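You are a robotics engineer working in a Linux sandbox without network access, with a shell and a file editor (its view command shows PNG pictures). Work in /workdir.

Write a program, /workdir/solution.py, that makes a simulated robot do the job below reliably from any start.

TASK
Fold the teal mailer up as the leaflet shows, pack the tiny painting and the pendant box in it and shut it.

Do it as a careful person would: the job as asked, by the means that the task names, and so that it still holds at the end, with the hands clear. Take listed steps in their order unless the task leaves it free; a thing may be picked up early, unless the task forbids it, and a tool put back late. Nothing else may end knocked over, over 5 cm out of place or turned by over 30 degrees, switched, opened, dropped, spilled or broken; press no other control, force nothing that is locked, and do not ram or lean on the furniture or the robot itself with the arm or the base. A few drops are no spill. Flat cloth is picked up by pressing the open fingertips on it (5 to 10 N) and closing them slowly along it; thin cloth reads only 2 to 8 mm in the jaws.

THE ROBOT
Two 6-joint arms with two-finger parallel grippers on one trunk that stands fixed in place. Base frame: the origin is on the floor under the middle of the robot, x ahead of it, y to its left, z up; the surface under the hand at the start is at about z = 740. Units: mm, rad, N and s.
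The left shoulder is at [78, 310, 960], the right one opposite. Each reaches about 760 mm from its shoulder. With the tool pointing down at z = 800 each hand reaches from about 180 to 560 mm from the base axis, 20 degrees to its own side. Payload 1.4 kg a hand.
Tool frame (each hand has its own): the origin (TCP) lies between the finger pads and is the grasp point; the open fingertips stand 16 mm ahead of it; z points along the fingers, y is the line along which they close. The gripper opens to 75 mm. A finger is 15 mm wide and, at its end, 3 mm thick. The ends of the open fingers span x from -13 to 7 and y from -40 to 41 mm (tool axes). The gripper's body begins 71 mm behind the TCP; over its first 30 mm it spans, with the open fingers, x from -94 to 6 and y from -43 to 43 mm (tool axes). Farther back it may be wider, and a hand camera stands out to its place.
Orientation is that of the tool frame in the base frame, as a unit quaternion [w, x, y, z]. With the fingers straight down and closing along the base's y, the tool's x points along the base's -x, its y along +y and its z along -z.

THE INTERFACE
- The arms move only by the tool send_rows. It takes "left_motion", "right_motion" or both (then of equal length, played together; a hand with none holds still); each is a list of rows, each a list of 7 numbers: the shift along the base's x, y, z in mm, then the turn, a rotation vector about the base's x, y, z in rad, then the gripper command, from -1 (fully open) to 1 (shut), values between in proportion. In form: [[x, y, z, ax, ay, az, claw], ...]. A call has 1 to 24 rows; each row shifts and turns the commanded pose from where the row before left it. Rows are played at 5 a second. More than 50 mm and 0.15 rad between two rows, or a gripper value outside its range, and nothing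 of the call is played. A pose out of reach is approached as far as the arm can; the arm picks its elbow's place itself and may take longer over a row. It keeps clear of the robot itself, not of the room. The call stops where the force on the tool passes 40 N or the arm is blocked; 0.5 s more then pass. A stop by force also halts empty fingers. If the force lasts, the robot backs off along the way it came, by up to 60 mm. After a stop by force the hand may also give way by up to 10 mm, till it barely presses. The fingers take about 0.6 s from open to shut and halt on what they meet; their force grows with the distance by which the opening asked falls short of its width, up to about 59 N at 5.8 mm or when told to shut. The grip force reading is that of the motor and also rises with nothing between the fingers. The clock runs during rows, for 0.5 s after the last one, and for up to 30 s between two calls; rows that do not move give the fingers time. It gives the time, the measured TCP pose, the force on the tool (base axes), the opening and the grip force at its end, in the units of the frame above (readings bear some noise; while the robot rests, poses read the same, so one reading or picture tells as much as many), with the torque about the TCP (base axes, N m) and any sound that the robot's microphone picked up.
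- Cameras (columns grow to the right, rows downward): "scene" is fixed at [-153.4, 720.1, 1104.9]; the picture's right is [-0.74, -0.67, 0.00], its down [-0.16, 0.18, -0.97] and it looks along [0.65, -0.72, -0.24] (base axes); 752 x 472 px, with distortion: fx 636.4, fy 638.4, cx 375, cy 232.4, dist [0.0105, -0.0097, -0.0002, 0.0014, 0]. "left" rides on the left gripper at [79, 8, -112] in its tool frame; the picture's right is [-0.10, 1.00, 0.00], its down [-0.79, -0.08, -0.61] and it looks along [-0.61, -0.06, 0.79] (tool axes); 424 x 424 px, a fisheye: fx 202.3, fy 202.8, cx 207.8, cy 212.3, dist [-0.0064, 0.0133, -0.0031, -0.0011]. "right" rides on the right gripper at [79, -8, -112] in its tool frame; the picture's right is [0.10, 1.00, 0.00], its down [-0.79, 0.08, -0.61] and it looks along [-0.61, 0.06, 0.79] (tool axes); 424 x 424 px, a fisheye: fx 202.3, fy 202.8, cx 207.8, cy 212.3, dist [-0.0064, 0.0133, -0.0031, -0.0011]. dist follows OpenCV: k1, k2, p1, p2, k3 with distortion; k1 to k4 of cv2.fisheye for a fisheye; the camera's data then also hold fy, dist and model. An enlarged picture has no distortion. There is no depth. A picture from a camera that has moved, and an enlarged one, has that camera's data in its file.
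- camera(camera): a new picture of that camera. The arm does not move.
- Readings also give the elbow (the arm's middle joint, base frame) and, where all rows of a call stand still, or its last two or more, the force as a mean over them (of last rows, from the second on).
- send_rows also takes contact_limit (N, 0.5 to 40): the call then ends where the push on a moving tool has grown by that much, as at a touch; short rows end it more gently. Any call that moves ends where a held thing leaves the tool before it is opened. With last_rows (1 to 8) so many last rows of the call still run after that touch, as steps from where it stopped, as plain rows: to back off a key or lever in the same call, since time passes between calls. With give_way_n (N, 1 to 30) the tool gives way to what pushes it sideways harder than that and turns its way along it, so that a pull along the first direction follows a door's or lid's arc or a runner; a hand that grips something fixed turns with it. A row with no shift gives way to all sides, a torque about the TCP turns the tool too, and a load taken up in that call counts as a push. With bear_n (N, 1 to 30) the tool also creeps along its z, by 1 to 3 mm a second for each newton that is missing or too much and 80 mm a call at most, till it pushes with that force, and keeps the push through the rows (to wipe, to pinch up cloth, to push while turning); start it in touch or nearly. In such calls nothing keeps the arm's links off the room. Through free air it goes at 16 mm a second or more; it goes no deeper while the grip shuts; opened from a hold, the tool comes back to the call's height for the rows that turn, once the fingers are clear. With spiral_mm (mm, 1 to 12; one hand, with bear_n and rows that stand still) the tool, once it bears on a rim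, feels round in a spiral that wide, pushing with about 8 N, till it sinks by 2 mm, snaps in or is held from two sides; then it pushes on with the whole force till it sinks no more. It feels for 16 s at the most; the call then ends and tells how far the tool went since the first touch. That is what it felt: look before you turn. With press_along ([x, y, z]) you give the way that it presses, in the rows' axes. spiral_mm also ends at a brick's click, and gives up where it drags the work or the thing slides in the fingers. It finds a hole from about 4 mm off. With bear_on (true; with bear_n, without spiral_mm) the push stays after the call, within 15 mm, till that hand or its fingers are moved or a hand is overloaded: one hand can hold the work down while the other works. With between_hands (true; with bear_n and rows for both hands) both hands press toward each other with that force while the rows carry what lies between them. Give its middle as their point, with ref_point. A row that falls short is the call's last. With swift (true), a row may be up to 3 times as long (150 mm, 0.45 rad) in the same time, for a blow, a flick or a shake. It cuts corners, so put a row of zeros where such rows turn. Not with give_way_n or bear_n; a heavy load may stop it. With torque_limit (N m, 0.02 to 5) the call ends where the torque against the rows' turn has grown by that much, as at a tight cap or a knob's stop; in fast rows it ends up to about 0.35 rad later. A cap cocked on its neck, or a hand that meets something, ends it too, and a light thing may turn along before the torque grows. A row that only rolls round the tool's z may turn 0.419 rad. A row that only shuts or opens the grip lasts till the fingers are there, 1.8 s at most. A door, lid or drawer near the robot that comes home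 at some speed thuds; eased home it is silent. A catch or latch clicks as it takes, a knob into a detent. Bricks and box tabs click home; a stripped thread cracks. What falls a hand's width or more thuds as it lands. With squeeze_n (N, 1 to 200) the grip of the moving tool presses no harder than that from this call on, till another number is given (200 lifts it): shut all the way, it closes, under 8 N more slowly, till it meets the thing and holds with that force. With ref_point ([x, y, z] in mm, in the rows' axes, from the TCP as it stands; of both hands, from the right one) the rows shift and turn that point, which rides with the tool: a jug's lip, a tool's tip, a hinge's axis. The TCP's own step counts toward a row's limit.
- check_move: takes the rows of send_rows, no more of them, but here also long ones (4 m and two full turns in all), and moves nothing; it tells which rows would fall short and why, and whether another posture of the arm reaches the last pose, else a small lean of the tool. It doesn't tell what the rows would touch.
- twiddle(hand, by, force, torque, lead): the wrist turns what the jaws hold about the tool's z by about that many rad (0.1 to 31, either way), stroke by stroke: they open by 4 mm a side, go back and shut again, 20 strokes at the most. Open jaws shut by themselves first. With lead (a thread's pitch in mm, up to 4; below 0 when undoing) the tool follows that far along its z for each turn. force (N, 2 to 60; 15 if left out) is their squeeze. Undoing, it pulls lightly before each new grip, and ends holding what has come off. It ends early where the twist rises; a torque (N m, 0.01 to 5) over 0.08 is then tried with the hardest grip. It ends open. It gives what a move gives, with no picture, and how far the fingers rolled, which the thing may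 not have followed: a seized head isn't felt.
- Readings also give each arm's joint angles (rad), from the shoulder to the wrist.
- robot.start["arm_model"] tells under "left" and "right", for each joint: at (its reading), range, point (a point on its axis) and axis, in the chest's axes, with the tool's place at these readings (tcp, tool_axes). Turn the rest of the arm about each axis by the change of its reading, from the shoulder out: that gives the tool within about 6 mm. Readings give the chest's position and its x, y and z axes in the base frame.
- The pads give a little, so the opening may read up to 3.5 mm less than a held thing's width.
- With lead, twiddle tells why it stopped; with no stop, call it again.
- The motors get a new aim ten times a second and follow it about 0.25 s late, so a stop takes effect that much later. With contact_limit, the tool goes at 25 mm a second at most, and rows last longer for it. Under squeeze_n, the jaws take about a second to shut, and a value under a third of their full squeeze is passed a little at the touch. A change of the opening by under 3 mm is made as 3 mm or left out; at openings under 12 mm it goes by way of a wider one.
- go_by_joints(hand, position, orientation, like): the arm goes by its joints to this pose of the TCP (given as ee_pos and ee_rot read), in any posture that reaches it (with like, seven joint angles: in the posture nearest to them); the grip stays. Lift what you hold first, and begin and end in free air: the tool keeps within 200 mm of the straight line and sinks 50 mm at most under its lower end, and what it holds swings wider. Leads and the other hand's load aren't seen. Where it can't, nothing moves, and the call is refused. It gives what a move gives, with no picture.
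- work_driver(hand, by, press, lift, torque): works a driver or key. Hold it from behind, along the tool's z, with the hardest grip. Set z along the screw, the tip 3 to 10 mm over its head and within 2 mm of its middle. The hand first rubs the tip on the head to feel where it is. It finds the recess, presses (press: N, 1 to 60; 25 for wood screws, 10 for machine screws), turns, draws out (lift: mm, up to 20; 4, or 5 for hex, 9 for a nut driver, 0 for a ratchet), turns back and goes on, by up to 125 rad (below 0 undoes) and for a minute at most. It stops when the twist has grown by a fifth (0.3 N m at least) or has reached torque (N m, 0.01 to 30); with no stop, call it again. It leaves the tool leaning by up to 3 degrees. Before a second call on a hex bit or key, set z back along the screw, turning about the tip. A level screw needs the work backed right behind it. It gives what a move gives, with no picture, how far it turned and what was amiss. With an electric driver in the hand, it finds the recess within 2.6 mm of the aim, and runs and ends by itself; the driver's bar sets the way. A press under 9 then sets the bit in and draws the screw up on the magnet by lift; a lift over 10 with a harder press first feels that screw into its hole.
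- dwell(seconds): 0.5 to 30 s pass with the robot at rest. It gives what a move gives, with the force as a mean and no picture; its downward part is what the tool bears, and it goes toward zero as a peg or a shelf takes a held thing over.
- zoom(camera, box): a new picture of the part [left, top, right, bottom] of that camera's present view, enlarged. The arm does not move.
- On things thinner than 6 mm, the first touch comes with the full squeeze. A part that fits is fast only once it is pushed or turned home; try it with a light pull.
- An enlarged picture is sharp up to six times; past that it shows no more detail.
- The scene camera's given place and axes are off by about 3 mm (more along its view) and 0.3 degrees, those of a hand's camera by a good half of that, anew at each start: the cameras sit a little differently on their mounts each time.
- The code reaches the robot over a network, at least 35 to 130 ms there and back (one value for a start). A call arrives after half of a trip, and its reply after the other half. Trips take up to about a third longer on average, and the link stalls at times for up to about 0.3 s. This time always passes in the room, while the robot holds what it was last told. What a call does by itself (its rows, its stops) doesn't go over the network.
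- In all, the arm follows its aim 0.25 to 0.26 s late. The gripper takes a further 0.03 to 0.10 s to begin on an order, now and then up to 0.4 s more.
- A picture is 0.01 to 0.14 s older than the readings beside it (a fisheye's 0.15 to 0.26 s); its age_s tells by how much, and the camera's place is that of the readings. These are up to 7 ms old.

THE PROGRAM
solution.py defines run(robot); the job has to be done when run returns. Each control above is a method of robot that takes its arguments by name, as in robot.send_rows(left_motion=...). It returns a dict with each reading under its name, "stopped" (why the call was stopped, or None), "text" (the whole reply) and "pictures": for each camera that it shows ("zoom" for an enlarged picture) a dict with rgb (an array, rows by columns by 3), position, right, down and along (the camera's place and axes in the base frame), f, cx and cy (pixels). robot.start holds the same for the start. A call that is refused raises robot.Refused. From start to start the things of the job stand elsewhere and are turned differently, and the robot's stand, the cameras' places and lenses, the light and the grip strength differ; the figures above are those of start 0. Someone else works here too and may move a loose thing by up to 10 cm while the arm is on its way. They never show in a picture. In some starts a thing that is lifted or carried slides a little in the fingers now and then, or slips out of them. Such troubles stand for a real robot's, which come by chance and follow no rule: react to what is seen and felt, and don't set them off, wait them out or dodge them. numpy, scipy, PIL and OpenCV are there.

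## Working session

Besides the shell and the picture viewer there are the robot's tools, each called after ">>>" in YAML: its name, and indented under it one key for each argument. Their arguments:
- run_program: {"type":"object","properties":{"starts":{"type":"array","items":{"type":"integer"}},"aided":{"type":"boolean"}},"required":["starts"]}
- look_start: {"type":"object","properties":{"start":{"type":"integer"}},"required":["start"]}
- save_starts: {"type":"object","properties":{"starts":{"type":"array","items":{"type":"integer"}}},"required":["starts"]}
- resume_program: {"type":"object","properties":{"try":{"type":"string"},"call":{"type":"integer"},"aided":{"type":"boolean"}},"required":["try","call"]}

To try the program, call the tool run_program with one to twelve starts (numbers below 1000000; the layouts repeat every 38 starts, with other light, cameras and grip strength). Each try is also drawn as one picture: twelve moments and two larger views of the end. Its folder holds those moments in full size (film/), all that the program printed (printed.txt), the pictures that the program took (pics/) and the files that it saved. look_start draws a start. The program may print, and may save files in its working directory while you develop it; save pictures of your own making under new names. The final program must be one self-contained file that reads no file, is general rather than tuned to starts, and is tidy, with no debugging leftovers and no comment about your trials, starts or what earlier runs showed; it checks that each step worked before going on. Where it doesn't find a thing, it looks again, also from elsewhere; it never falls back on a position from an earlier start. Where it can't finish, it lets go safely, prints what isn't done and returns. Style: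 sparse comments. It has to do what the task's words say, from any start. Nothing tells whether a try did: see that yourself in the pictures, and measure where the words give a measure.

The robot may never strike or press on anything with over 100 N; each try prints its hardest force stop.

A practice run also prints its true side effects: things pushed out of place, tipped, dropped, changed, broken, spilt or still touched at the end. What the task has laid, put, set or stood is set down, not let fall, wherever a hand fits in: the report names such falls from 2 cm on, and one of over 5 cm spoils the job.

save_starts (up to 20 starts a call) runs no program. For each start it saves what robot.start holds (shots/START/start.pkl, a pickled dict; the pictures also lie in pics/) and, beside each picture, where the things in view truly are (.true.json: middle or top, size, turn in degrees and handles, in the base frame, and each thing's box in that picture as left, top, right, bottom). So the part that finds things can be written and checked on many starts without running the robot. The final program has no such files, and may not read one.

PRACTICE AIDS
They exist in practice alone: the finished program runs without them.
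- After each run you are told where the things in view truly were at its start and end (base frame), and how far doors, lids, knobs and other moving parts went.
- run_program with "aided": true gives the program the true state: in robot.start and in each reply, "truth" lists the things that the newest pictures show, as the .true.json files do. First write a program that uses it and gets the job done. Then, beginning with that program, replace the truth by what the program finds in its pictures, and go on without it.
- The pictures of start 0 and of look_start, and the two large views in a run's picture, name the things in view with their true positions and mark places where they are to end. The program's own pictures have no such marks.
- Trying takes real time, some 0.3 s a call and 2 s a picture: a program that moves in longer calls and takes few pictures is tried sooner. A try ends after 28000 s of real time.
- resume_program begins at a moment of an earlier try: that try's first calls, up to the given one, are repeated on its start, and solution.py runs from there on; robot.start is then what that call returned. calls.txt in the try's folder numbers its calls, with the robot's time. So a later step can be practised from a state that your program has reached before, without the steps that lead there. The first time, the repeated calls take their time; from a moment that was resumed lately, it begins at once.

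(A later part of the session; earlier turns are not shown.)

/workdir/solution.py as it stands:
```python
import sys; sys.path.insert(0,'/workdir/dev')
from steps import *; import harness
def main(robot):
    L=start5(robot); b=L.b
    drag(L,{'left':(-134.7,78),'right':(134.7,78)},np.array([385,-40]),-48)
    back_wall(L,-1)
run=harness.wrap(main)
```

```bash
cd /workdir; ls; wc -l dev/*.py solution.py
```

```text
calib.pkl
dev
dry.py
fit0.py
last.sh
mont.py
pics
plot.py
res.sh
runs
shots
snap.py
solution.py
start0
t.py
t2.py
tab.py
v
   31 dev/box.py
   30 dev/cam.py
   36 dev/draw.py
   40 dev/harness.py
   28 dev/kin.py
   40 dev/lab.py
   19 dev/model.py
  116 dev/motion.py
   41 dev/rb.py
   55 dev/steps.py
   46 dev/track.py
    7 solution.py
  489 total
```

```bash
cd /workdir; cat solution.py; cat dev/steps.py; cat dev/lab.py
```

```text
import sys; sys.path.insert(0,'/workdir/dev')
from steps import *; import harness
def main(robot):
    L=start5(robot); b=L.b
    drag(L,{'left':(-134.7,78),'right':(134.7,78)},np.array([385,-40]),-48)
    back_wall(L,-1)
run=harness.wrap(main)
from lab import *
OTHER={'left':'right','right':'left'}
HAND={1:'right',-1:'left'}
def mir(s): return (lambda u,v,z=0: np.array([s*u,v,z],float)),(lambda horn,az=0,tilt=0: pose(horn,az,tilt) if s>0 else pose(180-horn,180-az,tilt))
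def hold(L,h,p,R,w=0,F=9,z=110):
    L.swing(h,(p[0],p[1],z),R,w); L.go(h,(p[0],p[1],18),R,w,n=5); L.go(h,(p[0],p[1],5),R,w,F=(0,0,-F),n=4,tag='hold')
def unhold(L,h,z=110):
    p=L.at(h); R=L.B.T@L.b.arm[h].goal()[1]; L.go(h,(p[0],p[1],z),R,L.b.arm[h].w)
def flick(L,h,edge,n,r,R,upto=42):
    """friction lift of a flat panel's edge; R: upright tool"""
    e=np.array(edge,float); side=np.sign(R[:,1]@n); w=75; T=lambda t:rv(np.radians(t)*np.cross(Z,n))@R
    L.swing(h,e+9*n+40*Z,T(4),w,side=side); L.go(h,e+9*n+12*Z,T(4),w,side=side,n=3)
    L.go(h,e+8*n,T(4),w,-.7*Z,side,n=3); L.go(h,e,T(4),w,-3*n-.5*Z,side,n=4,tag='edge')
    P=[]
    for a in np.arange(6,upto+1,6):
        d=n*np.cos(np.radians(a))+Z*np.sin(np.radians(a)); P.append(L.wp(h,e-r*n+r*d,T(4-.55*a),w,-2.5*d,side))
    L.b.play({h:P}); L.show(h,'flick'); L.peek(h,'held')
    L.go(h,e+12*n+r*.8*Z,T(0),w,side=side,n=3); L.peek(h,'free',True)
def both(L,goals,**kw):
    b=L.b; P={h:b.line(h,*L.wp(h,*g),**kw) for h,g in goals.items()}; n=max(map(len,P.values())); kw['n']=n
    b.play({h:b.line(h,*L.wp(h,*g),**kw) for h,g in goals.items()})
def lean_for(h,tips,R,want=0.2):
    for t in range(0,60,4):
        d=np.mean(tips,0)-[60,300*SIDE[h],0]; Q=pose(0,np.degrees(np.arctan2(-d[1],-d[0])),t)@pose(0).T
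        if all(ik(h,p-Q@r@[0,0,16],Q@r)[1]>want for p,r in zip(tips,R)): break
    return Q
def drag(L,spots,c,yaw,F=2,sq=3):
    b=L.b; c0,y0=L.c[:2].copy(),L.yaw; n=int(max(np.linalg.norm(c-c0)/10,abs(yaw-y0)/3))+1
    S={h:np.array([*spots[h],0.]) for h in HANDS}; N={h:unit(S[h]-S[OTHER[h]]) for h in HANDS}
    T=[(np.array([*(c0+(c-c0)*t),740]),Rz(y0+(yaw-y0)*t)) for t in np.arange(n+1)/n]
    Q={h:lean_for(h,[o+B@(S[h]+10*N[h])+z*Z for o,B in T for z in(0,70)],[B@pose(90) for o,B in T for z in(0,70)]) for h in HANDS}
    def wp(h,i,out,z,F=np.zeros(3)):
        o,B=T[i]; R=Q[h]@B@pose(90); return o+B@(S[h]+out*N[h])+z*Z-R@[0,0,16],R,0,F
    def go(i,out,z,f,sq,n):
        G={h:wp(h,i,out,z,-f*Z-sq*T[i][1]@N[h]) for h in HANDS}; n=max(len(b.line(h,*G[h],n=n)) for h in HANDS); b.play({h:b.line(h,*G[h],n=n) for h in HANDS})
    go(0,16,50,0,0,1); go(0,16,12,0,0,3); go(0,15,0,F/2,0,3); go(0,3,0,F,sq,4)
    b.play({h:[wp(h,i,3,0,-F*Z-sq*T[i][1]@N[h]+F*unit(wp(h,i,3,0)[0]-wp(h,i-1,3,0)[0])) for i in range(1,n+1)] for h in HANDS})
    L.place(c,yaw); L.show('left','dragged'); L.show('right','dragged')
    go(n,16,5,0,0,2); go(n,16,60,0,0,2)
    L.peek('left','dragged',True)
def back_wall(L,s):
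    h,o=HAND[s],HAND[-s]; b=L.b; X,O=mir(s)
    hold(L,o,X(-15,165),O(150,240,52),z=70)
    flick(L,h,X(126,170),X(1,0),49,O(90))
    unhold(L,o,60); hold(L,o,X(-68,-40),O(120,210,58),z=60)
    R=O(90,0,58)
    L.go(h,X(150,168,45),R,0); L.go(h,X(142,168,12),R,0,n=3); L.go(h,X(138,168,2.5),R,0,-.5*Z,n=3); L.go(h,X(108,168,2.5),R,0,-.5*Z,n=4); L.go(h,X(104,162,35),R,0,n=3); L.peek(h,'under wing',True)
    R=O(90,0,62); L.go(h,X(55,150,25),R,0,n=4); L.go(h,X(45,105,18),R,0,n=4); L.look('under back')
    P=[]
    for a in np.arange(25,146,6):
        d=np.array([0,np.cos(np.radians(a)),np.sin(np.radians(a))]); n=np.array([0,d[2],-d[1]])
        P.append(L.wp(h,X(45,54,1.5)+48*d+8*n,R,0))
    b.play({h:P}); L.show(h,'over'); L.look('over')
    b.play({h:P[:5:-2]}); L.go(h,X(45,125,25),R,0); L.go(h,X(170,125,25),R,0); L.look('back done',follow=True)
    L.swing(h,X(200,60,120),O(90,0,30),0)
from motion import *
import box
def pose(horn,az=0,tilt=0):
    a=np.radians(az); return rv(np.radians(tilt)*np.array([-np.sin(a),np.cos(a),0]))@Rz(horn)@DOWN
def pol(a): a=np.radians(a); return np.array([np.cos(a),np.sin(a),0])
Z=np.array([0,0,1.])
class Lab:
    def __init__(s,robot):
        s.robot=robot; s.b=Bot(robot); s.A={}; s.snaps=[]; s.tip={h:np.array([0,0,16.]) for h in HANDS}
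        c,yaw,_=mailer(robot.start); s.place(c,yaw)
    def place(s,c,yaw): s.c=np.array([c[0],c[1],740.]); s.yaw=yaw; s.B=Rz(yaw)
    def W(s,p): return s.c+s.B@np.asarray(p,float)
    def wp(s,h,p,R,w=0,F=(0,0,0),side=0):
        """side: which finger's inner tip is placed at p (tool y sign), 0 the middle"""
        s.tip[h]=np.array([0,side*w/2,16.]); R=s.B@R
        return s.W(p)-R@s.tip[h],R,w,s.B@np.asarray(F,float)
    def go(s,h,p,R,w=0,F=(0,0,0),side=0,tag='',**kw):
        ok=s.b.move(h,*s.wp(h,p,R,w,F,side),**kw); s.show(h,tag); return ok
    def swing(s,h,p,R,w=0,side=0):
        s.b.play({h:s.b.arcline(h,*s.wp(h,p,R,w,side=side)[:3])})
    def at(s,h):
        p,R=s.b.arm[h].pose(); return s.B.T@(p+R@s.tip[h]-s.c)
    def show(s,h,tag=''):
        a=s.b.arm[h]; p,R=a.pose(); g,Rg=a.goal()
        log(s.robot.n,tag,h[0],s.at(h),'err',s.B.T@(p+R@s.tip[h]-g-Rg@s.tip[h]),'F',s.B.T@np.array(s.b.r[h+'_wrist_force']),'w',a.width)
    def truth(s,r,tag='',follow=False):
        A={box.TRUE[k]:v for k,v in angles(r).items()}; s.A.update(A); m=mailer(r)
        log(s.robot.n,'   ',tag,m and (m[0],m[1],m[2]),' '.join('%s=%.0f'%(k,v) for k,v in sorted(A.items()) if abs(v)>1.5))
        if follow and m: s.place(m[0],m[1])
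        c,B=(np.array([*m[0][:2],740.]),Rz(m[1])) if m else (s.c,s.B)
        s.snaps.append(('%d %s'%(s.robot.n,tag),dict(s.A),{h:(B.T@(a.pose()[0]-c),B.T@a.pose()[1],a.width) for h,a in s.b.arm.items()})); pickle.dump(s.snaps,open('snaps.pkl','wb'))
        return A
    def look(s,tag='',p=(0,30,40),size=480,follow=False):
        return s.truth(s.b.zoom_at(s.W(p),size),tag,follow)
    def peek(s,h,tag='',follow=False):
        s.b.pic(h); return s.truth(s.b.seen,tag,follow)
def start5(robot):
    L=Lab(robot); b=L.b
    b.arm['right'].off=np.radians([0.53,-0.13,0.38,-0.44,1.56,-2.19]); b.arm['left'].off=np.radians([0.02,0.46,-0.53,1.17,1.21,-1.81])
    return L
```

```bash
cd /workdir; cat dev/motion.py; cat dev/box.py; cat dev/kin.py
```

```text
import numpy as np, pickle, sys
from scipy.spatial.transform import Rotation as Rot
import kin
from kin import fk, ik, SIDE, DOWN
from cam import *
np.set_printoptions(precision=1,suppress=True,linewidth=170)
HANDS=('left','right')
def rv(v): return Rot.from_rotvec(np.asarray(v,float)).as_matrix()
def Rz(d): return kin.rz(np.radians(d))
def Ry(d): return kin.ry(np.radians(d))
def Rx(d): return kin.rx(np.radians(d))
def logR(R): return Rot.from_matrix(R).as_rotvec()
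def q2R(q): return Rot.from_quat([q[1],q[2],q[3],q[0]]).as_matrix()
def unit(v): v=np.asarray(v,float); return v/np.linalg.norm(v)
LOG=None
def log(*a):
    global LOG
    if LOG is None: LOG=open('log.txt','w')
    print(*a,file=LOG,flush=True)
def jac(h,q):
    p,R=fk(h,q); J=np.zeros((6,6))
    for i in range(6):
        d=np.zeros(6); d[i]=1e-5; p2,R2=fk(h,q+d); J[:3,i]=(p2-p)/1e-5; J[3:,i]=logR(R2@R.T)/1e-5
    return J
KP=np.array([80,80,80,10,10,10.])
def band(h,q):
    sh,el,w4,W,R4,p,R=kin.chain(h,q); reach=np.hypot(*(W-sh)[:2])
    return np.radians([0.45,np.clip(1.05+(reach-265)*0.0031,0.7,1.8),0.85,0.6,0.75,0.68])
class Arm:
    def __init__(s,h,r):
        s.h=h; s.off=np.zeros(6); s.q=kin.joints(r,h); s.sent=(np.array(r[h+'_ee_pos'],float),q2R(r[h+'_ee_rot']))
        s.way=np.zeros(6); s.bias=np.radians([0,-0.1,-0.3,0,0,0]); s.aim=s.q.copy(); s.width=r[h+'_gripper_width']; s.force=np.zeros(3); s.w=s.width
    def offset(s): return s.off+np.radians([-0.23,0,0,0,0,0])*s.way
    def pose(s): return fk(s.h,s.q+s.offset())
    def goal(s): return fk(s.h,s.aim+s.off)
    def command(s,aim,force):
        d=aim-s.aim; s.way=np.clip(s.way+d/np.radians(0.12),-1,1); s.aim=aim
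        q=aim+s.bias+s.way*(band(s.h,aim)+np.radians([0.23,0,0,0,0,0]))
        if np.any(force): q=q+jac(s.h,aim)[:3].T@force/1000/KP
        return q
    def row(s,q,width):
        p,R=fk(s.h,q); p0,R0=s.sent; s.sent=(p,R); s.qc=q
        return [*(p-p0),*logR(R@R0.T),np.clip(1-2*width/75,-1,1)]
class Bot:
    def __init__(s,robot):
        s.robot=robot; s.r=robot.start; s.arm={h:Arm(h,s.r) for h in HANDS}; s.calls=0; s.trace=[]
    def take(s,r):
        s.r=r; s.calls+=1
        for h,a in s.arm.items(): a.q=kin.joints(r,h); a.width=r[h+'_gripper_width']
    def send(s,rows,**kw):
        n=len(next(iter(rows.values()))); out={h:[] for h in rows}
        for i in range(n):
            k=int(max(max(np.linalg.norm(R[i][:3])/49,np.linalg.norm(R[i][3:6])/0.148) for R in rows.values()))+1
            for h,R in rows.items(): out[h]+=[[float(x/k) for x in R[i][:6]]+[float(R[i][6])]]*k
        n=len(next(iter(out.values())))
        for i in range(0,n,24):
            s.take(s.robot.send_rows(**{h+'_motion':R[i:i+24] for h,R in out.items()},**kw))
            if s.r['stopped']:
                log('STOP',s.r['stopped'])
                for h in rows:
                    a=s.arm[h]; a.sent=fk(h,a.q); a.aim=a.q.copy(); a.way[:]=0
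                return False
        return True
    def play(s,paths,**kw):
        """paths: hand -> list of (p, R, width, force), one a row"""
        n=max(len(P) for P in paths.values()); rows={}
        for h,P in paths.items():
            a=s.arm[h]; rows[h]=[]
            for p,R,w,F in list(P)+[P[-1]]*(n-len(P)):
                q,m=ik(h,p,R)
                if m<0.0: raise RuntimeError('out of reach %s %s %s %.2f'%(h,p,np.degrees(q),m))
                a.margin=min(getattr(a,'margin',9),m)
                a.force=np.asarray(F,float); a.w=w; rows[h].append(a.row(a.command(q-a.off,a.force),w))
        return s.send(rows,**kw)
    def line(s,h,p=None,R=None,w=None,F=None,step=25,turn=0.1,n=1,start=None):
        a=s.arm[h]; p0,R0,w0,F0=start or (*a.goal(),a.w,a.force)
        p=p0 if p is None else np.asarray(p,float); R=R0 if R is None else R; w=w0 if w is None else w; F=np.zeros(3) if F is None else np.asarray(F,float)
        r=logR(R@R0.T); n=int(max(n,np.ceil(np.linalg.norm(p-p0)/step),np.ceil(np.linalg.norm(r)/turn)))
        return [(p0+(p-p0)*t,rv(r*t)@R0,w0+(w-w0)*t,F0+(F-F0)*t) for t in np.arange(1,n+1)/n]
    def arcline(s,h,p,R,w=None,step=35,turn=0.13,n=1):
        a=s.arm[h]; q0=a.aim+a.off; q1,m=ik(h,p,R); w=a.w if w is None else w
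        if m<0.01: raise RuntimeError('out of reach %s %s %s %.2f'%(h,p,np.degrees(q1),m))
        P=[fk(h,q0+(q1-q0)*t) for t in np.linspace(0,1,9)]
        n=int(max(n,np.ceil(8*max(max(np.linalg.norm(x[0]-y[0])/step,np.linalg.norm(logR(x[1]@y[1].T))/turn) for x,y in zip(P,P[1:])))))
        return [(*fk(h,q0+(q1-q0)*t),w,np.zeros(3)) for t in np.arange(1,n+1)/n]
    def move(s,h,p=None,R=None,w=None,F=None,step=25,turn=0.1,n=1,**kw):
        return s.play({h:s.line(h,p,R,w,F,step,turn,n)},**kw)
    def settle(s,h,tol=1.0,tries=4):
        a=s.arm[h]
        for _ in range(tries):
            e=a.aim-a.q; J=jac(h,a.q); d=J@e
            if np.linalg.norm(d[:3])<tol and np.linalg.norm(d[3:])<0.015: break
            act=np.abs(e)*np.maximum(np.linalg.norm(J[:3],axis=0),80)>tol/2
            B=band(h,a.aim); q=a.qc.copy()
            same=np.sign(e)==np.sign(a.way)
            q=np.where(act,np.where(same,a.qc+0.8*e,a.aim+a.bias+np.sign(e)*B*0.9),a.qc); a.way=np.where(act,np.sign(e),a.way)
            s.send({h:[a.row(q,a.w)]})
    def show(s,h,tag='',frame=None):
        a=s.arm[h]; p,R=a.pose(); g,Rg=a.goal()
        log(s.calls,tag,h[0],'p',p if frame is None else frame(p,R),'err',p-g,'rot',np.degrees(logR(R@Rg.T)),'F',np.array(s.r[h+'_wrist_force']),'w',a.width)
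    def pic(s,cam):
        r=s.robot.camera(camera=cam); s.calls+=1; s.seen=r; return r['pictures'][cam]
    def zoom_at(s,P,size,cam='scene'):
        p=s.robot.start['pictures'][cam] if 'scene' in s.robot.start['pictures'] else s.pic('scene'); c=project(p,P); d=np.linalg.norm(P-p['position']); w=size/d*p['f']/2
        b=[c[0]-w,c[1]-w*.63,c[0]+w,c[1]+w*.63]; s.calls+=1
        s.seen=s.robot.zoom(camera=cam,box=[int(np.clip(x,0,m)) for x,m in zip(b,(752,472,752,472))]); return s.seen
def angles(r):
    return {t['name'][12:]:t['now'] for t in r.get('truth',[]) if 'now' in t}
def mailer(r):
    for t in r.get('truth',[]):
        if t['name']=='teal mailer': return t['centre'],t['yaw'],t['tilt']
def hand_zoom(b,h,P,half=36):
    s=SIDE[h]; Rc=np.array([[-0.10*s,0.995,0],[-0.79,-0.08*s,-0.61],[-0.61,-0.06*s,0.79]]).T
    p=dict(f=202.3,fy=202.8,cx=207.8,cy=212.3,model='fisheye',dist=[0,0,0,0])
    q=lens(p,(np.array(P,float)-[79,8*s,-112])@Rc); b.calls+=1
    b.seen=b.robot.zoom(camera=h,box=[int(q[0]-half),int(q[1]-half),int(q[0]+half),int(q[1]+half)]); return b.seen
import numpy as np
from scipy.spatial.transform import Rotation as Rot
def arc(c,r,a0,a1,n): return [(c[0]+r*np.cos(a),c[1]+r*np.sin(a)) for a in np.radians(np.linspace(a0,a1,n))]
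def sym(P): return P+[(-u,v) for u,v in P[::-1]]
# name: parent, point on the hinge, outward direction, outline
PANELS={'base':(None,(0,0),(0,0),sym([(88.3,-54),(88.3,54)])),
 'front':('base',(0,-54),(0,-1),sym([(85,-113),(85,-54)])),
 'back':('base',(0,54),(0,1),sym([(85,54),(85,113)])),
 'lid':('back',(0,113),(0,1),sym([(77.5,113),(77.5,217.5)])),
 'tuck':('lid',(0,217.5),(0,1),sym([(72.5,217.5)]+arc((50.5,248.3),22,0,90,4)))}
for s,n in((1,'R'),(-1,'L')):
    m=lambda P:[(s*u,v) for u,v in P]
    ear=[(85,57.3),(131.7,57.3),(134.7,60.5),(134.7,95.2),(110,109.3),(85,111)]
    PANELS['fear'+n]=('front',(s*85,0),(s,0),m([(u,-v) for u,v in ear]))
    PANELS['bear'+n]=('back',(s*85,0),(s,0),m(ear))
    PANELS['outer'+n]=('base',(s*88.3,0),(s,0),m([(88.3,-55),(147.3,-55),(147.3,55),(88.3,55)]))
    PANELS['top'+n]=('outer'+n,(s*147.3,0),(s,0),m([(147.3,-51.5),(154,-51.5),(154,51.5),(147.3,51.5)]))
    PANELS['inner'+n]=('top'+n,(s*154,0),(s,0),m([(154,-51.5),(211,-48),(211,48),(154,51.5)]))
    PANELS['wing'+n]=('lid',(s*77,0),(s,0),m([(77,114.5),(96.7,124.3),(108.3,135),(118.3,147.7),(126,160.7),(126,193.3),(77,210.7)]))
TRUE={'front wall':'front','back wall':'back','lid':'lid','tuck flap':'tuck'}
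for w,n in(('right','R'),('left','L')):
    TRUE.update({w+' front ear':'fear'+n,w+' back ear':'bear'+n,w+' outer wall':'outer'+n,w+' wall top':'top'+n,w+' inner wall':'inner'+n,w+' lid wing':'wing'+n})
def frames(A):
    T={}
    for n,(par,pt,d,_) in PANELS.items():
        if par is None: T[n]=(np.eye(3),np.zeros(3)); continue
        R=Rot.from_rotvec(np.radians(A.get(n,0))*np.array([d[1],-d[0],0.])).as_matrix(); o=np.array([*pt,1.5]); R0,t0=T[par]
        T[n]=(R0@R,R0@(o-R@o)+t0)
    return T
def spot(A,name,u,v,z=1.5):
    R,t=frames(A)[name]; return R@[u,v,z]+t
import numpy as np
LIM=np.array([[-2.583,3.019],[-1.536,2.059],[0.035,3.054],[-1.536,1.536],[0.035,3.107],[-2.059,2.059]])
SIDE={'left':1.,'right':-1.}
def rx(a): c,s=np.cos(a),np.sin(a); return np.array([[1,0,0],[0,c,-s],[0,s,c]])
def ry(a): c,s=np.cos(a),np.sin(a); return np.array([[c,0,s],[0,1,0],[-s,0,c]])
def rz(a): c,s=np.cos(a),np.sin(a); return np.array([[c,-s,0],[s,c,0],[0,0,1]])
DOWN=np.diag([-1.,1,-1])
def chain(h,q):
    s=SIDE[h]; R=rz(-s*q[0]); sh=np.array([60,300*s,960.])+R@[20,0,0]
    R=R@ry(q[1]); el=sh+R@[0,0,264]
    R=R@ry(q[2]-np.pi/2); w4=el+R@[245,0,60]
    R4=R@ry(q[3]-np.pi/2); W=w4+R4@[0,0,-74]
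    R=R4@rx(s*(q[4]-np.pi/2))@rz(s*q[5])@DOWN
    return sh,el,w4,W,R4,W+R@[44,0,166.3],R
def fk(h,q): return chain(h,q)[-2:]
def ik(h,p,R):
    """joint angles and the smallest margin to a limit (rad; negative: out of reach)"""
    s=SIDE[h]; W=np.asarray(p,float)-R@[44,0,166.3]-[60,300*s,960]
    a=np.arctan2(W[1],W[0]); M=rz(-a)@R@DOWN; z=M[:,2]
    roll=-np.arcsin(np.clip(z[1],-1,1)); pitch=np.arctan2(z[0],z[2])
    N=(ry(pitch)@rx(roll)).T@M; spin=np.arctan2(N[1,0],N[0,0])
    x=np.hypot(W[0],W[1])-20+74*np.sin(pitch); zz=W[2]+74*np.cos(pitch)
    L1,L2=264.,np.hypot(245,60); d=np.hypot(x,zz); c=(d*d-L1*L1-L2*L2)/(2*L1*L2)
    e=np.arccos(np.clip(c,-1,1)); q2=np.arctan2(x,zz)-np.arctan2(L2*np.sin(e),L1+L2*np.cos(e))
    q3=e+np.arctan2(60,245); q=np.array([-s*a,q2,q3,pitch+np.pi-q2-q3,np.pi/2+s*roll,s*spin])
    m=min(np.min(q-LIM[:,0]),np.min(LIM[:,1]-q),(L1+L2-d)/100)
    return q,m
def joints(r,h): return np.delete(np.array(r[h+'_joint angles'],float),2)
```

View /workdir/start0/pics/000_scene.png

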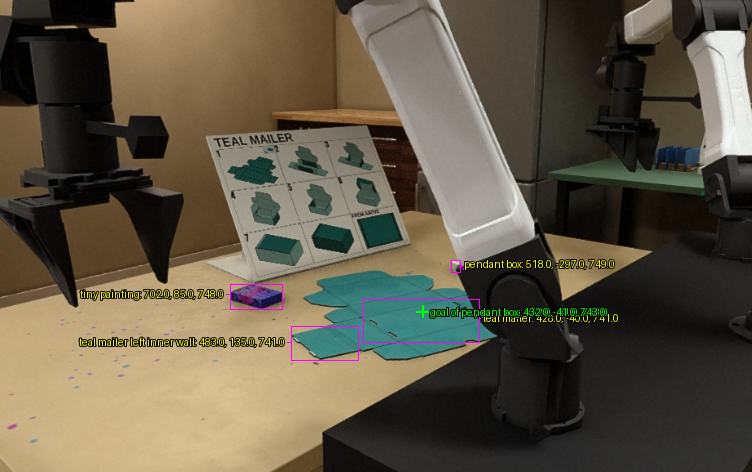

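```bash
cd /workdir; cat dev/harness.py dev/track.py dev/cam.py dev/model.py dev/draw.py; cat dry.py snap.py last.sh res.sh tab.py; ls v runs
```

```text
"""record every call; on resume replay the recorded ones so that the program's state is rebuilt"""
import pickle, json, os, traceback, numpy as np
def read(folder):
    out=[]
    with open(os.path.join(folder,'rec.pkl'),'rb') as f:
        while True:
            try: out.append(pickle.load(f))
            except Exception: return out
class End(BaseException): pass
class Rec:
    def __init__(s,robot,old=None,upto=0,path='rec.pkl'):
        s._r=robot; s._old=old; s._upto=upto; s.n=0; s._f=open(path,'wb') if path else None
        s.start=old[0][2] if old else robot.start; s.Refused=getattr(robot,'Refused',RuntimeError); s._warned=False
        s.last=s.start; s._dump(('start',{},s.start))
    def _dump(s,e):
        if s._f: pickle.dump(e,s._f); s._f.flush()
    def __getattr__(s,name):
        def call(**kw):
            s.n+=1
            if s.n<=s._upto:
                nm,k0,r=s._old[s.n]
                if nm!=name: raise RuntimeError('replay differs at %d: %s vs %s'%(s.n,nm,name))
                same=set(k0)==set(kw) and all(np.shape(k0[k])==np.shape(kw[k]) and (k0[k]==kw[k] if isinstance(kw[k],str) else np.allclose(k0[k],kw[k],atol=0.05)) for k in kw)
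                if not same and not s._warned: s._warned=True; print('replay args differ from call',s.n)
            elif s._r is None: raise End()
            else: r=getattr(s._r,name)(**kw)
            s._dump((name,kw,r)); s.last=r; return r
        return call
def wrap(run):
    def go(robot):
        old,upto=None,0
        if robot.start['time']>0.01:
            c=json.load(open('/workdir/dev/resume.json')); old=read('/workdir/runs/'+c['try']); upto=c['call']
        try: run(Rec(robot,old,upto))
        except Exception: print(' | '.join(l.strip()[-90:] for l in traceback.format_exc().splitlines() if l.strip().startswith('File') or not l.startswith(' '))[-700:])
    return go
def offline(run,name,upto=None):
    old=read('/workdir/runs/'+name)
    try: run(Rec(None,old,upto or len(old)-1,None))
    except End: pass
import numpy as np, cv2
from scipy.ndimage import map_coordinates
from scipy.optimize import least_squares
from scipy.spatial.transform import Rotation as Rot
from cam import *; import model, kin
def rv(v): return Rot.from_rotvec(np.asarray(v,float)).as_matrix()
def tealness(rgb):
    f=rgb.astype(np.float32); s=0.65*f[...,1]+0.35*f[...,2]-0.85*f[...,0]
    return np.maximum(s,0)
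def hand_mask(p,h,width):
    """pixels hidden by the gripper"""
    s=kin.SIDE[h]; m=np.zeros(p['rgb'].shape[:2],np.uint8)
    Rc=np.array([[-0.10*s,0.995,0],[-0.79,-0.08*s,-0.61],[-0.61,-0.06*s,0.79]]).T; c=np.array([79,8*s,-112.])
    w=width/2
    parts=[[(x,sy*(w+y),z) for x,y,z in [(9,-2,18),(9,6,18),(-9,-2,18),(-9,6,18),(10,-2,-70),(10,30,-70),(10,30,-50),(-95,-2,-60),(-95,30,-60)]] for sy in(1,-1)]
    parts.append([(x,y,z) for x in(12,-100) for y in(-w-32,w+32,-52,52) for z in(-62,-100)])
    parts.append([(x,y,z) for x in(-10,-80) for y in(-36,36) for z in(-90,-200)])
    for P in parts:
        P=np.array(P,float); P=np.concatenate([P]+[(P[:,None]*t+P[None]*(1-t)).reshape(-1,3) for t in(.25,.5)])
        cv2.fillConvexPoly(m,cv2.convexHull(lens(p,(P-c)@Rc).astype(np.int32)),1)
    yy,xx=np.indices(m.shape); m[np.hypot(xx-p['cx'],yy-p['cy'])>216]=1
    return m
def find_edges(S,mask,q,n,rad):
    t=np.arange(-rad-3,rad+3.01,0.5); X=q[:,None]+t[None,:,None]*n[:,None]
    v=map_coordinates(S,[X[...,1],X[...,0]],order=1,cval=0)
    bad=map_coordinates(mask,[X[...,1],X[...,0]],order=0,cval=1)>0
    inn=(v[:,0:-12]+v[:,1:-11]+v[:,2:-10])/3; out=(v[:,10:-2]+v[:,11:-1]+v[:,12:])/3
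    tt=t[6:-6]; ok=(inn>12)&(out<0.3*inn)&~bad[:,:-12]&~bad[:,12:]&~bad[:,6:-6]
    sc=np.where(ok,(v[:,4:-8]-v[:,8:-4])/(inn+5)*(1-0.3*np.abs(tt)/rad),0)
    k=sc.argmax(1); i=np.arange(len(q)); good=sc[i,k]>0.3
    seg=v[i[:,None],k[:,None]+np.arange(13)]; a=inn[i,k][:,None]; b=out[i,k][:,None]
    fr=np.clip((seg[:,2:11]-b)/(a-b+1e-6),0,1.15).sum(1)*0.5
    return tt[k]-2.25+fr,good
def fit_cam(p,mask,P,N,R0,c0,radii=(25,16,10,6,4,3)):
    S=cv2.GaussianBlur(tealness(p['rgb']),(0,0),0.6); R,c=R0,c0
    for rad in radii:
        q=lens(p,(P-c)@R); tg=lens(p,(P+np.cross([0,0,1],N)-c)@R)-q; n=np.stack([tg[:,1],-tg[:,0]],1); n/=np.linalg.norm(n,axis=1)[:,None]
        n*=np.sign(((lens(p,(P+N-c)@R)-q)*n).sum(1))[:,None]
        d,g=find_edges(S,mask,q,n,rad)
        if g.sum()<20: return None
        tq=(q+d[:,None]*n)[g]; nn=n[g]; PP=P[g]
        f=lambda x: np.r_[((lens(p,(PP-c0-x[3:])@(rv(x[:3])@R0))-tq)*nn).sum(1),x[:3]/0.1*rad/3,x[3:]/20*rad/3]
        sol=least_squares(f,np.r_[Rot.from_matrix(R@R0.T).as_rotvec(),c-c0],loss='cauchy',f_scale=max(0.5,rad/5),x_scale=[.01]*3+[2]*3)
        R=rv(sol.x[:3])@R0; c=c0+sol.x[3:]
    res=sol.fun[:-6]
    return R,c,(PP,tq,nn,res)
import numpy as np, cv2, json
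from PIL import Image
def load(path):
    p=json.load(open(path.replace('.png','.json')))
    p={k:(np.array(v) if isinstance(v,list) else v) for k,v in p.items()}
    p['rgb']=np.array(Image.open(path).convert('RGB')); return p
def camR(p):
    R=np.stack([p['right'],p['down'],p['along']],1).astype(float)
    u,_,vt=np.linalg.svd(R); return u@vt
def lens(p,X):
    """camera-frame points -> pixels"""
    X=np.asarray(X,float); x,y,z=X[...,0],X[...,1],X[...,2]
    fx=p['f']; fy=p.get('fy',fx); m=p.get('model')
    if m=='fisheye':
        r=np.hypot(x,y)+1e-12; t=np.arctan2(r,z); k=p['dist']; t2=t*t
        s=t*(1+t2*(k[0]+t2*(k[1]+t2*(k[2]+t2*k[3]))))/r
        a,b=x*s,y*s
    else:
        z=np.maximum(z,1e-6); a,b=x/z,y/z
        if m=='radial':
            k1,k2,p1,p2,k3=p['dist']; r2=np.minimum(a*a+b*b,2.0); s=1+r2*(k1+r2*(k2+r2*k3))
            a,b=a*s+2*p1*a*b+p2*(r2+2*a*a), b*s+p1*(r2+2*b*b)+2*p2*a*b
    return np.stack([fx*a+p['cx'],fy*b+p['cy']],-1)
def project(p,P):
    return lens(p,(np.asarray(P,float)-p['position'])@camR(p))
def rectify(p,c,yaw,ur,vr,res,z=743.):
    u=np.arange(ur[0],ur[1],res); v=np.arange(vr[1],vr[0],-res); U,V=np.meshgrid(u,v)
    a=np.radians(yaw); P=np.stack([c[0]+U*np.cos(a)-V*np.sin(a),c[1]+U*np.sin(a)+V*np.cos(a),np.full_like(U,z)],-1)
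    q=project(p,P).astype(np.float32)
    return cv2.remap(p['rgb'],q[...,0],q[...,1],cv2.INTER_CUBIC)
import numpy as np
def arc(c,r,a0,a1,n): return [(c[0]+r*np.cos(a),c[1]+r*np.sin(a)) for a in np.radians(np.linspace(a0,a1,n))]
HALF_OUTLINE=(arc((0,-113),10.5,90,0,5)+[(85.5,-113),(85.5,-111),(110,-109.3),(134.7,-95.2),(134.7,-60.5),(131.7,-57.3)],
  [(134.7,-55),(148,-55),(148,-51.5),(211,-48),(211,48),(148,51.5),(148,55),(134.7,55)],
  [(131.7,57.3),(134.7,60.5),(134.7,95.2),(110,109.3),(90,110.7)],
  [(86,117.8),(96.7,124.3),(108.3,135),(118.3,147.7),(126,160.7),(126,193.3),(77.5,210.7),(77.5,217.5),(72.5,217.5)]+arc((50.5,248.3),22,0,90,7)+[(0,270.3)])
def outline(step=4.):
    P,N=[],[]
    for poly in HALF_OUTLINE:
        poly=np.array(poly,float)
        for a,b in zip(poly[:-1],poly[1:]):
            L=np.linalg.norm(b-a); t=(b-a)/L
            if L<6 and np.abs(t).max()>0.995: continue
            n=max(1,int(L/step))
            for k in (np.arange(n)+.5)/n:
                p=a+k*(b-a)
                if p[0]>210 and 16<abs(p[1])<41: continue
                for s in(1,-1): P.append([s*p[0],p[1],1.5]); N.append([s*t[1],-t[0],0])
    return np.array(P),np.array(N)
"""debug renderer and clearance check: panels from hinge angles, grippers from poses (box frame)"""
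import numpy as np, cv2, box
from scipy.spatial import ConvexHull
def hand_parts(w):
    P=[]
    for s in(1,-1):
        P.append([(x,s*(w/2+y),z) for x,y,z in[(6,0,16),(6,3,16),(-6,0,16),(-6,3,16),(6,0,-8),(6,7,-8),(-30,0,-8),(-30,7,-8),(6,0,-60),(6,24,-60),(-94,0,-58),(-94,20,-58)]])
    P.append([(x,y,z) for x in(6,-94) for y in(-43,43) for z in(-71,-88)])
    P.append([(-44+30*np.cos(a),30*np.sin(a),z) for a in np.arange(8)*np.pi/4 for z in(-88,-200)])
    P.append([(79+x,y,-112+z) for x in(-14,14) for y in(-20,20) for z in(-14,14)])
    P.append([(x,y,-112+z) for x in(-14,70) for y in(-5,5) for z in(-5,5)])
    return [np.array(p,float) for p in P]
def solids(A,hands):
    out=[]; T=box.frames(A)
    for n,(_,_,_,poly) in box.PANELS.items():
        R,t=T[n]; out.append((n,np.array([(u,v,z) for u,v in poly for z in(0,3)])@R.T+t))
    for h,(p,R,w) in hands.items():
        out+=[(h+str(i),P@R.T+p) for i,P in enumerate(hand_parts(w))]
    return out
def view(S,az,el,centre=(0,20,60),scale=1.3,size=(520,400)):
    a,e=np.radians([az,el]); f=-np.array([np.cos(a)*np.cos(e),np.sin(a)*np.cos(e),np.sin(e)]); r=np.array([-np.sin(a),np.cos(a),0]); d=np.cross(f,r)
    M=np.stack([r,d,f]); im=np.full((size[1],size[0],3),235,np.uint8); zb=np.full(im.shape[:2],1e9); ids=np.zeros(im.shape[:2],int); yy,xx=np.indices(zb.shape)
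    for k,(n,P) in enumerate(S):
        Q=(P-centre)@M.T*scale+[size[0]/2,size[1]/2,0]; H=ConvexHull(Q)
        col=np.array((90,90,220) if n[:5]=='right' else (220,120,70) if n[:4]=='left' else (150,200,60) if 'ear' in n else (170,170,30))
        for tri,eq in zip(H.simplices,H.equations):
            if eq[2]>-1e-3: continue
            m=np.zeros(zb.shape,np.uint8); cv2.fillConvexPoly(m,np.round(Q[tri,:2]).astype(np.int32),1); z=np.clip(-(eq[0]*xx+eq[1]*yy+eq[3])/eq[2],Q[tri,2].min(),Q[tri,2].max())
            m=(m>0)&(z<zb); zb[m]=z[m]; im[m]=col*(0.55+0.45*abs(eq[:3]@[.3,.5,.81])); ids[m]=k+1
    im[1:][ids[1:]!=ids[:-1]]=0; im[:,1:][ids[:,1:]!=ids[:,:-1]]=0
    return im
def sheet(frames,out,views=((-60,30),(0,0),(-90,0)),**kw):
    rows=[]
    for tag,A,hands in frames:
        S=solids(A,hands); row=np.hstack([view(S,*v,**kw) for v in views]); cv2.putText(row,str(tag),(4,16),0,.5,(0,0,0)); rows.append(row)
    cv2.imwrite(out,np.vstack(rows))
"""run solution.main on an ideal robot: reach check only"""
import sys,os,pickle,numpy as np; sys.path.insert(0,'/workdir/dev'); sys.path.insert(0,'/workdir')
import json, kin, motion; from motion import rv,q2R; from tab import truth
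class Dry:
    Refused=RuntimeError
    def __init__(s,n):
        s.start=pickle.load(open(f'/workdir/shots/{n}/start.pkl','rb')); s.start['truth']=list(truth(n).values()); s.r=dict(s.start,truth=[]); s.n=0; s.t=0
        s.p={h:(np.array(s.r[h+'_ee_pos']),q2R(s.r[h+'_ee_rot'])) for h in kin.SIDE}
    def send_rows(s,**kw):
        s.n+=1; s.r=dict(s.r)
        for h in kin.SIDE:
            for row in kw.get(h+'_motion',[]):
                p,R=s.p[h]; s.p[h]=(p+row[:3],rv(row[3:6])@R); s.r[h+'_gripper_width']=(1-row[6])*37.5
            s.r[h+'_joint angles']=np.insert(kin.ik(h,*s.p[h])[0],2,0)
        s.t+=.5+.2*max(len(kw.get(h+'_motion',[])) for h in kin.SIDE); return s.r
    def camera(s,**kw): s.n+=1; return s.r
    zoom=dwell=camera
if __name__=='__main__':
    d=Dry(int(sys.argv[1])); os.makedirs('/tmp/dry',exist_ok=True); import solution; os.chdir('/tmp/dry'); solution.main(d); print('ok',d.n,'calls',d.t,'s')
import sys,pickle; sys.path.insert(0,'/workdir/dev'); import draw
S=pickle.load(open(f'runs/{sys.argv[1]}/snaps.pkl','rb')); want=sys.argv[2:]
draw.sheet([s for s in S if s[0].split()[0] in want],'v/a.png',size=(480,330),scale=1.25)
#!/bin/bash
# last.sh [first call]: log of the newest run, without plain moves
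d=$(ls -dt /workdir/runs/* | head -1); echo $d; cat $d/printed.txt | tail -12
awk -v n=${1:-0} '$1>=n || $1 !~ /^[0-9]+$/' $d/log.txt | grep -v '^[0-9]*  [lr] \[' | cut -c1-170
#!/bin/bash
echo "{\"try\":\"$1\",\"call\":$2}" > /workdir/dev/resume.json
import json,pickle,numpy as np
def truth(s):
    T={}
    for c in ['scene','left','right']:
        for t in json.load(open(f'shots/{s}/pics/000_{c}.true.json'))['things']:
            T[t['name']]=t
    return T
if __name__=='__main__':
  names=set()
  for s in range(38):
    T=truth(s); names|=set(T)
    d=pickle.load(open(f'shots/{s}/start.pkl','rb'))
    f=lambda n:(T[n]['centre'],T[n]['size'],T[n]['yaw']) if n in T else None
    print(s,f('teal mailer'),f('tiny painting'),f('pendant box'),d['pictures']['scene']['position'])
  print(sorted(names))
runs:
002_start1
004_start0
005_start5
006_start28
007_start5
008_start5
009_start3
009_start5
010_start5
010_start9
011_start5
012_start5
013_start5
014_start5
015_start5
016_start5
017_start5
018_start5
019_start5
020_start5
021_start5
022_start5
023_start5
024_start5
025_start5

v:
a.png
b.png
f0.png
f1.png
f2.png
f3.png
m0.png
m1.png
```

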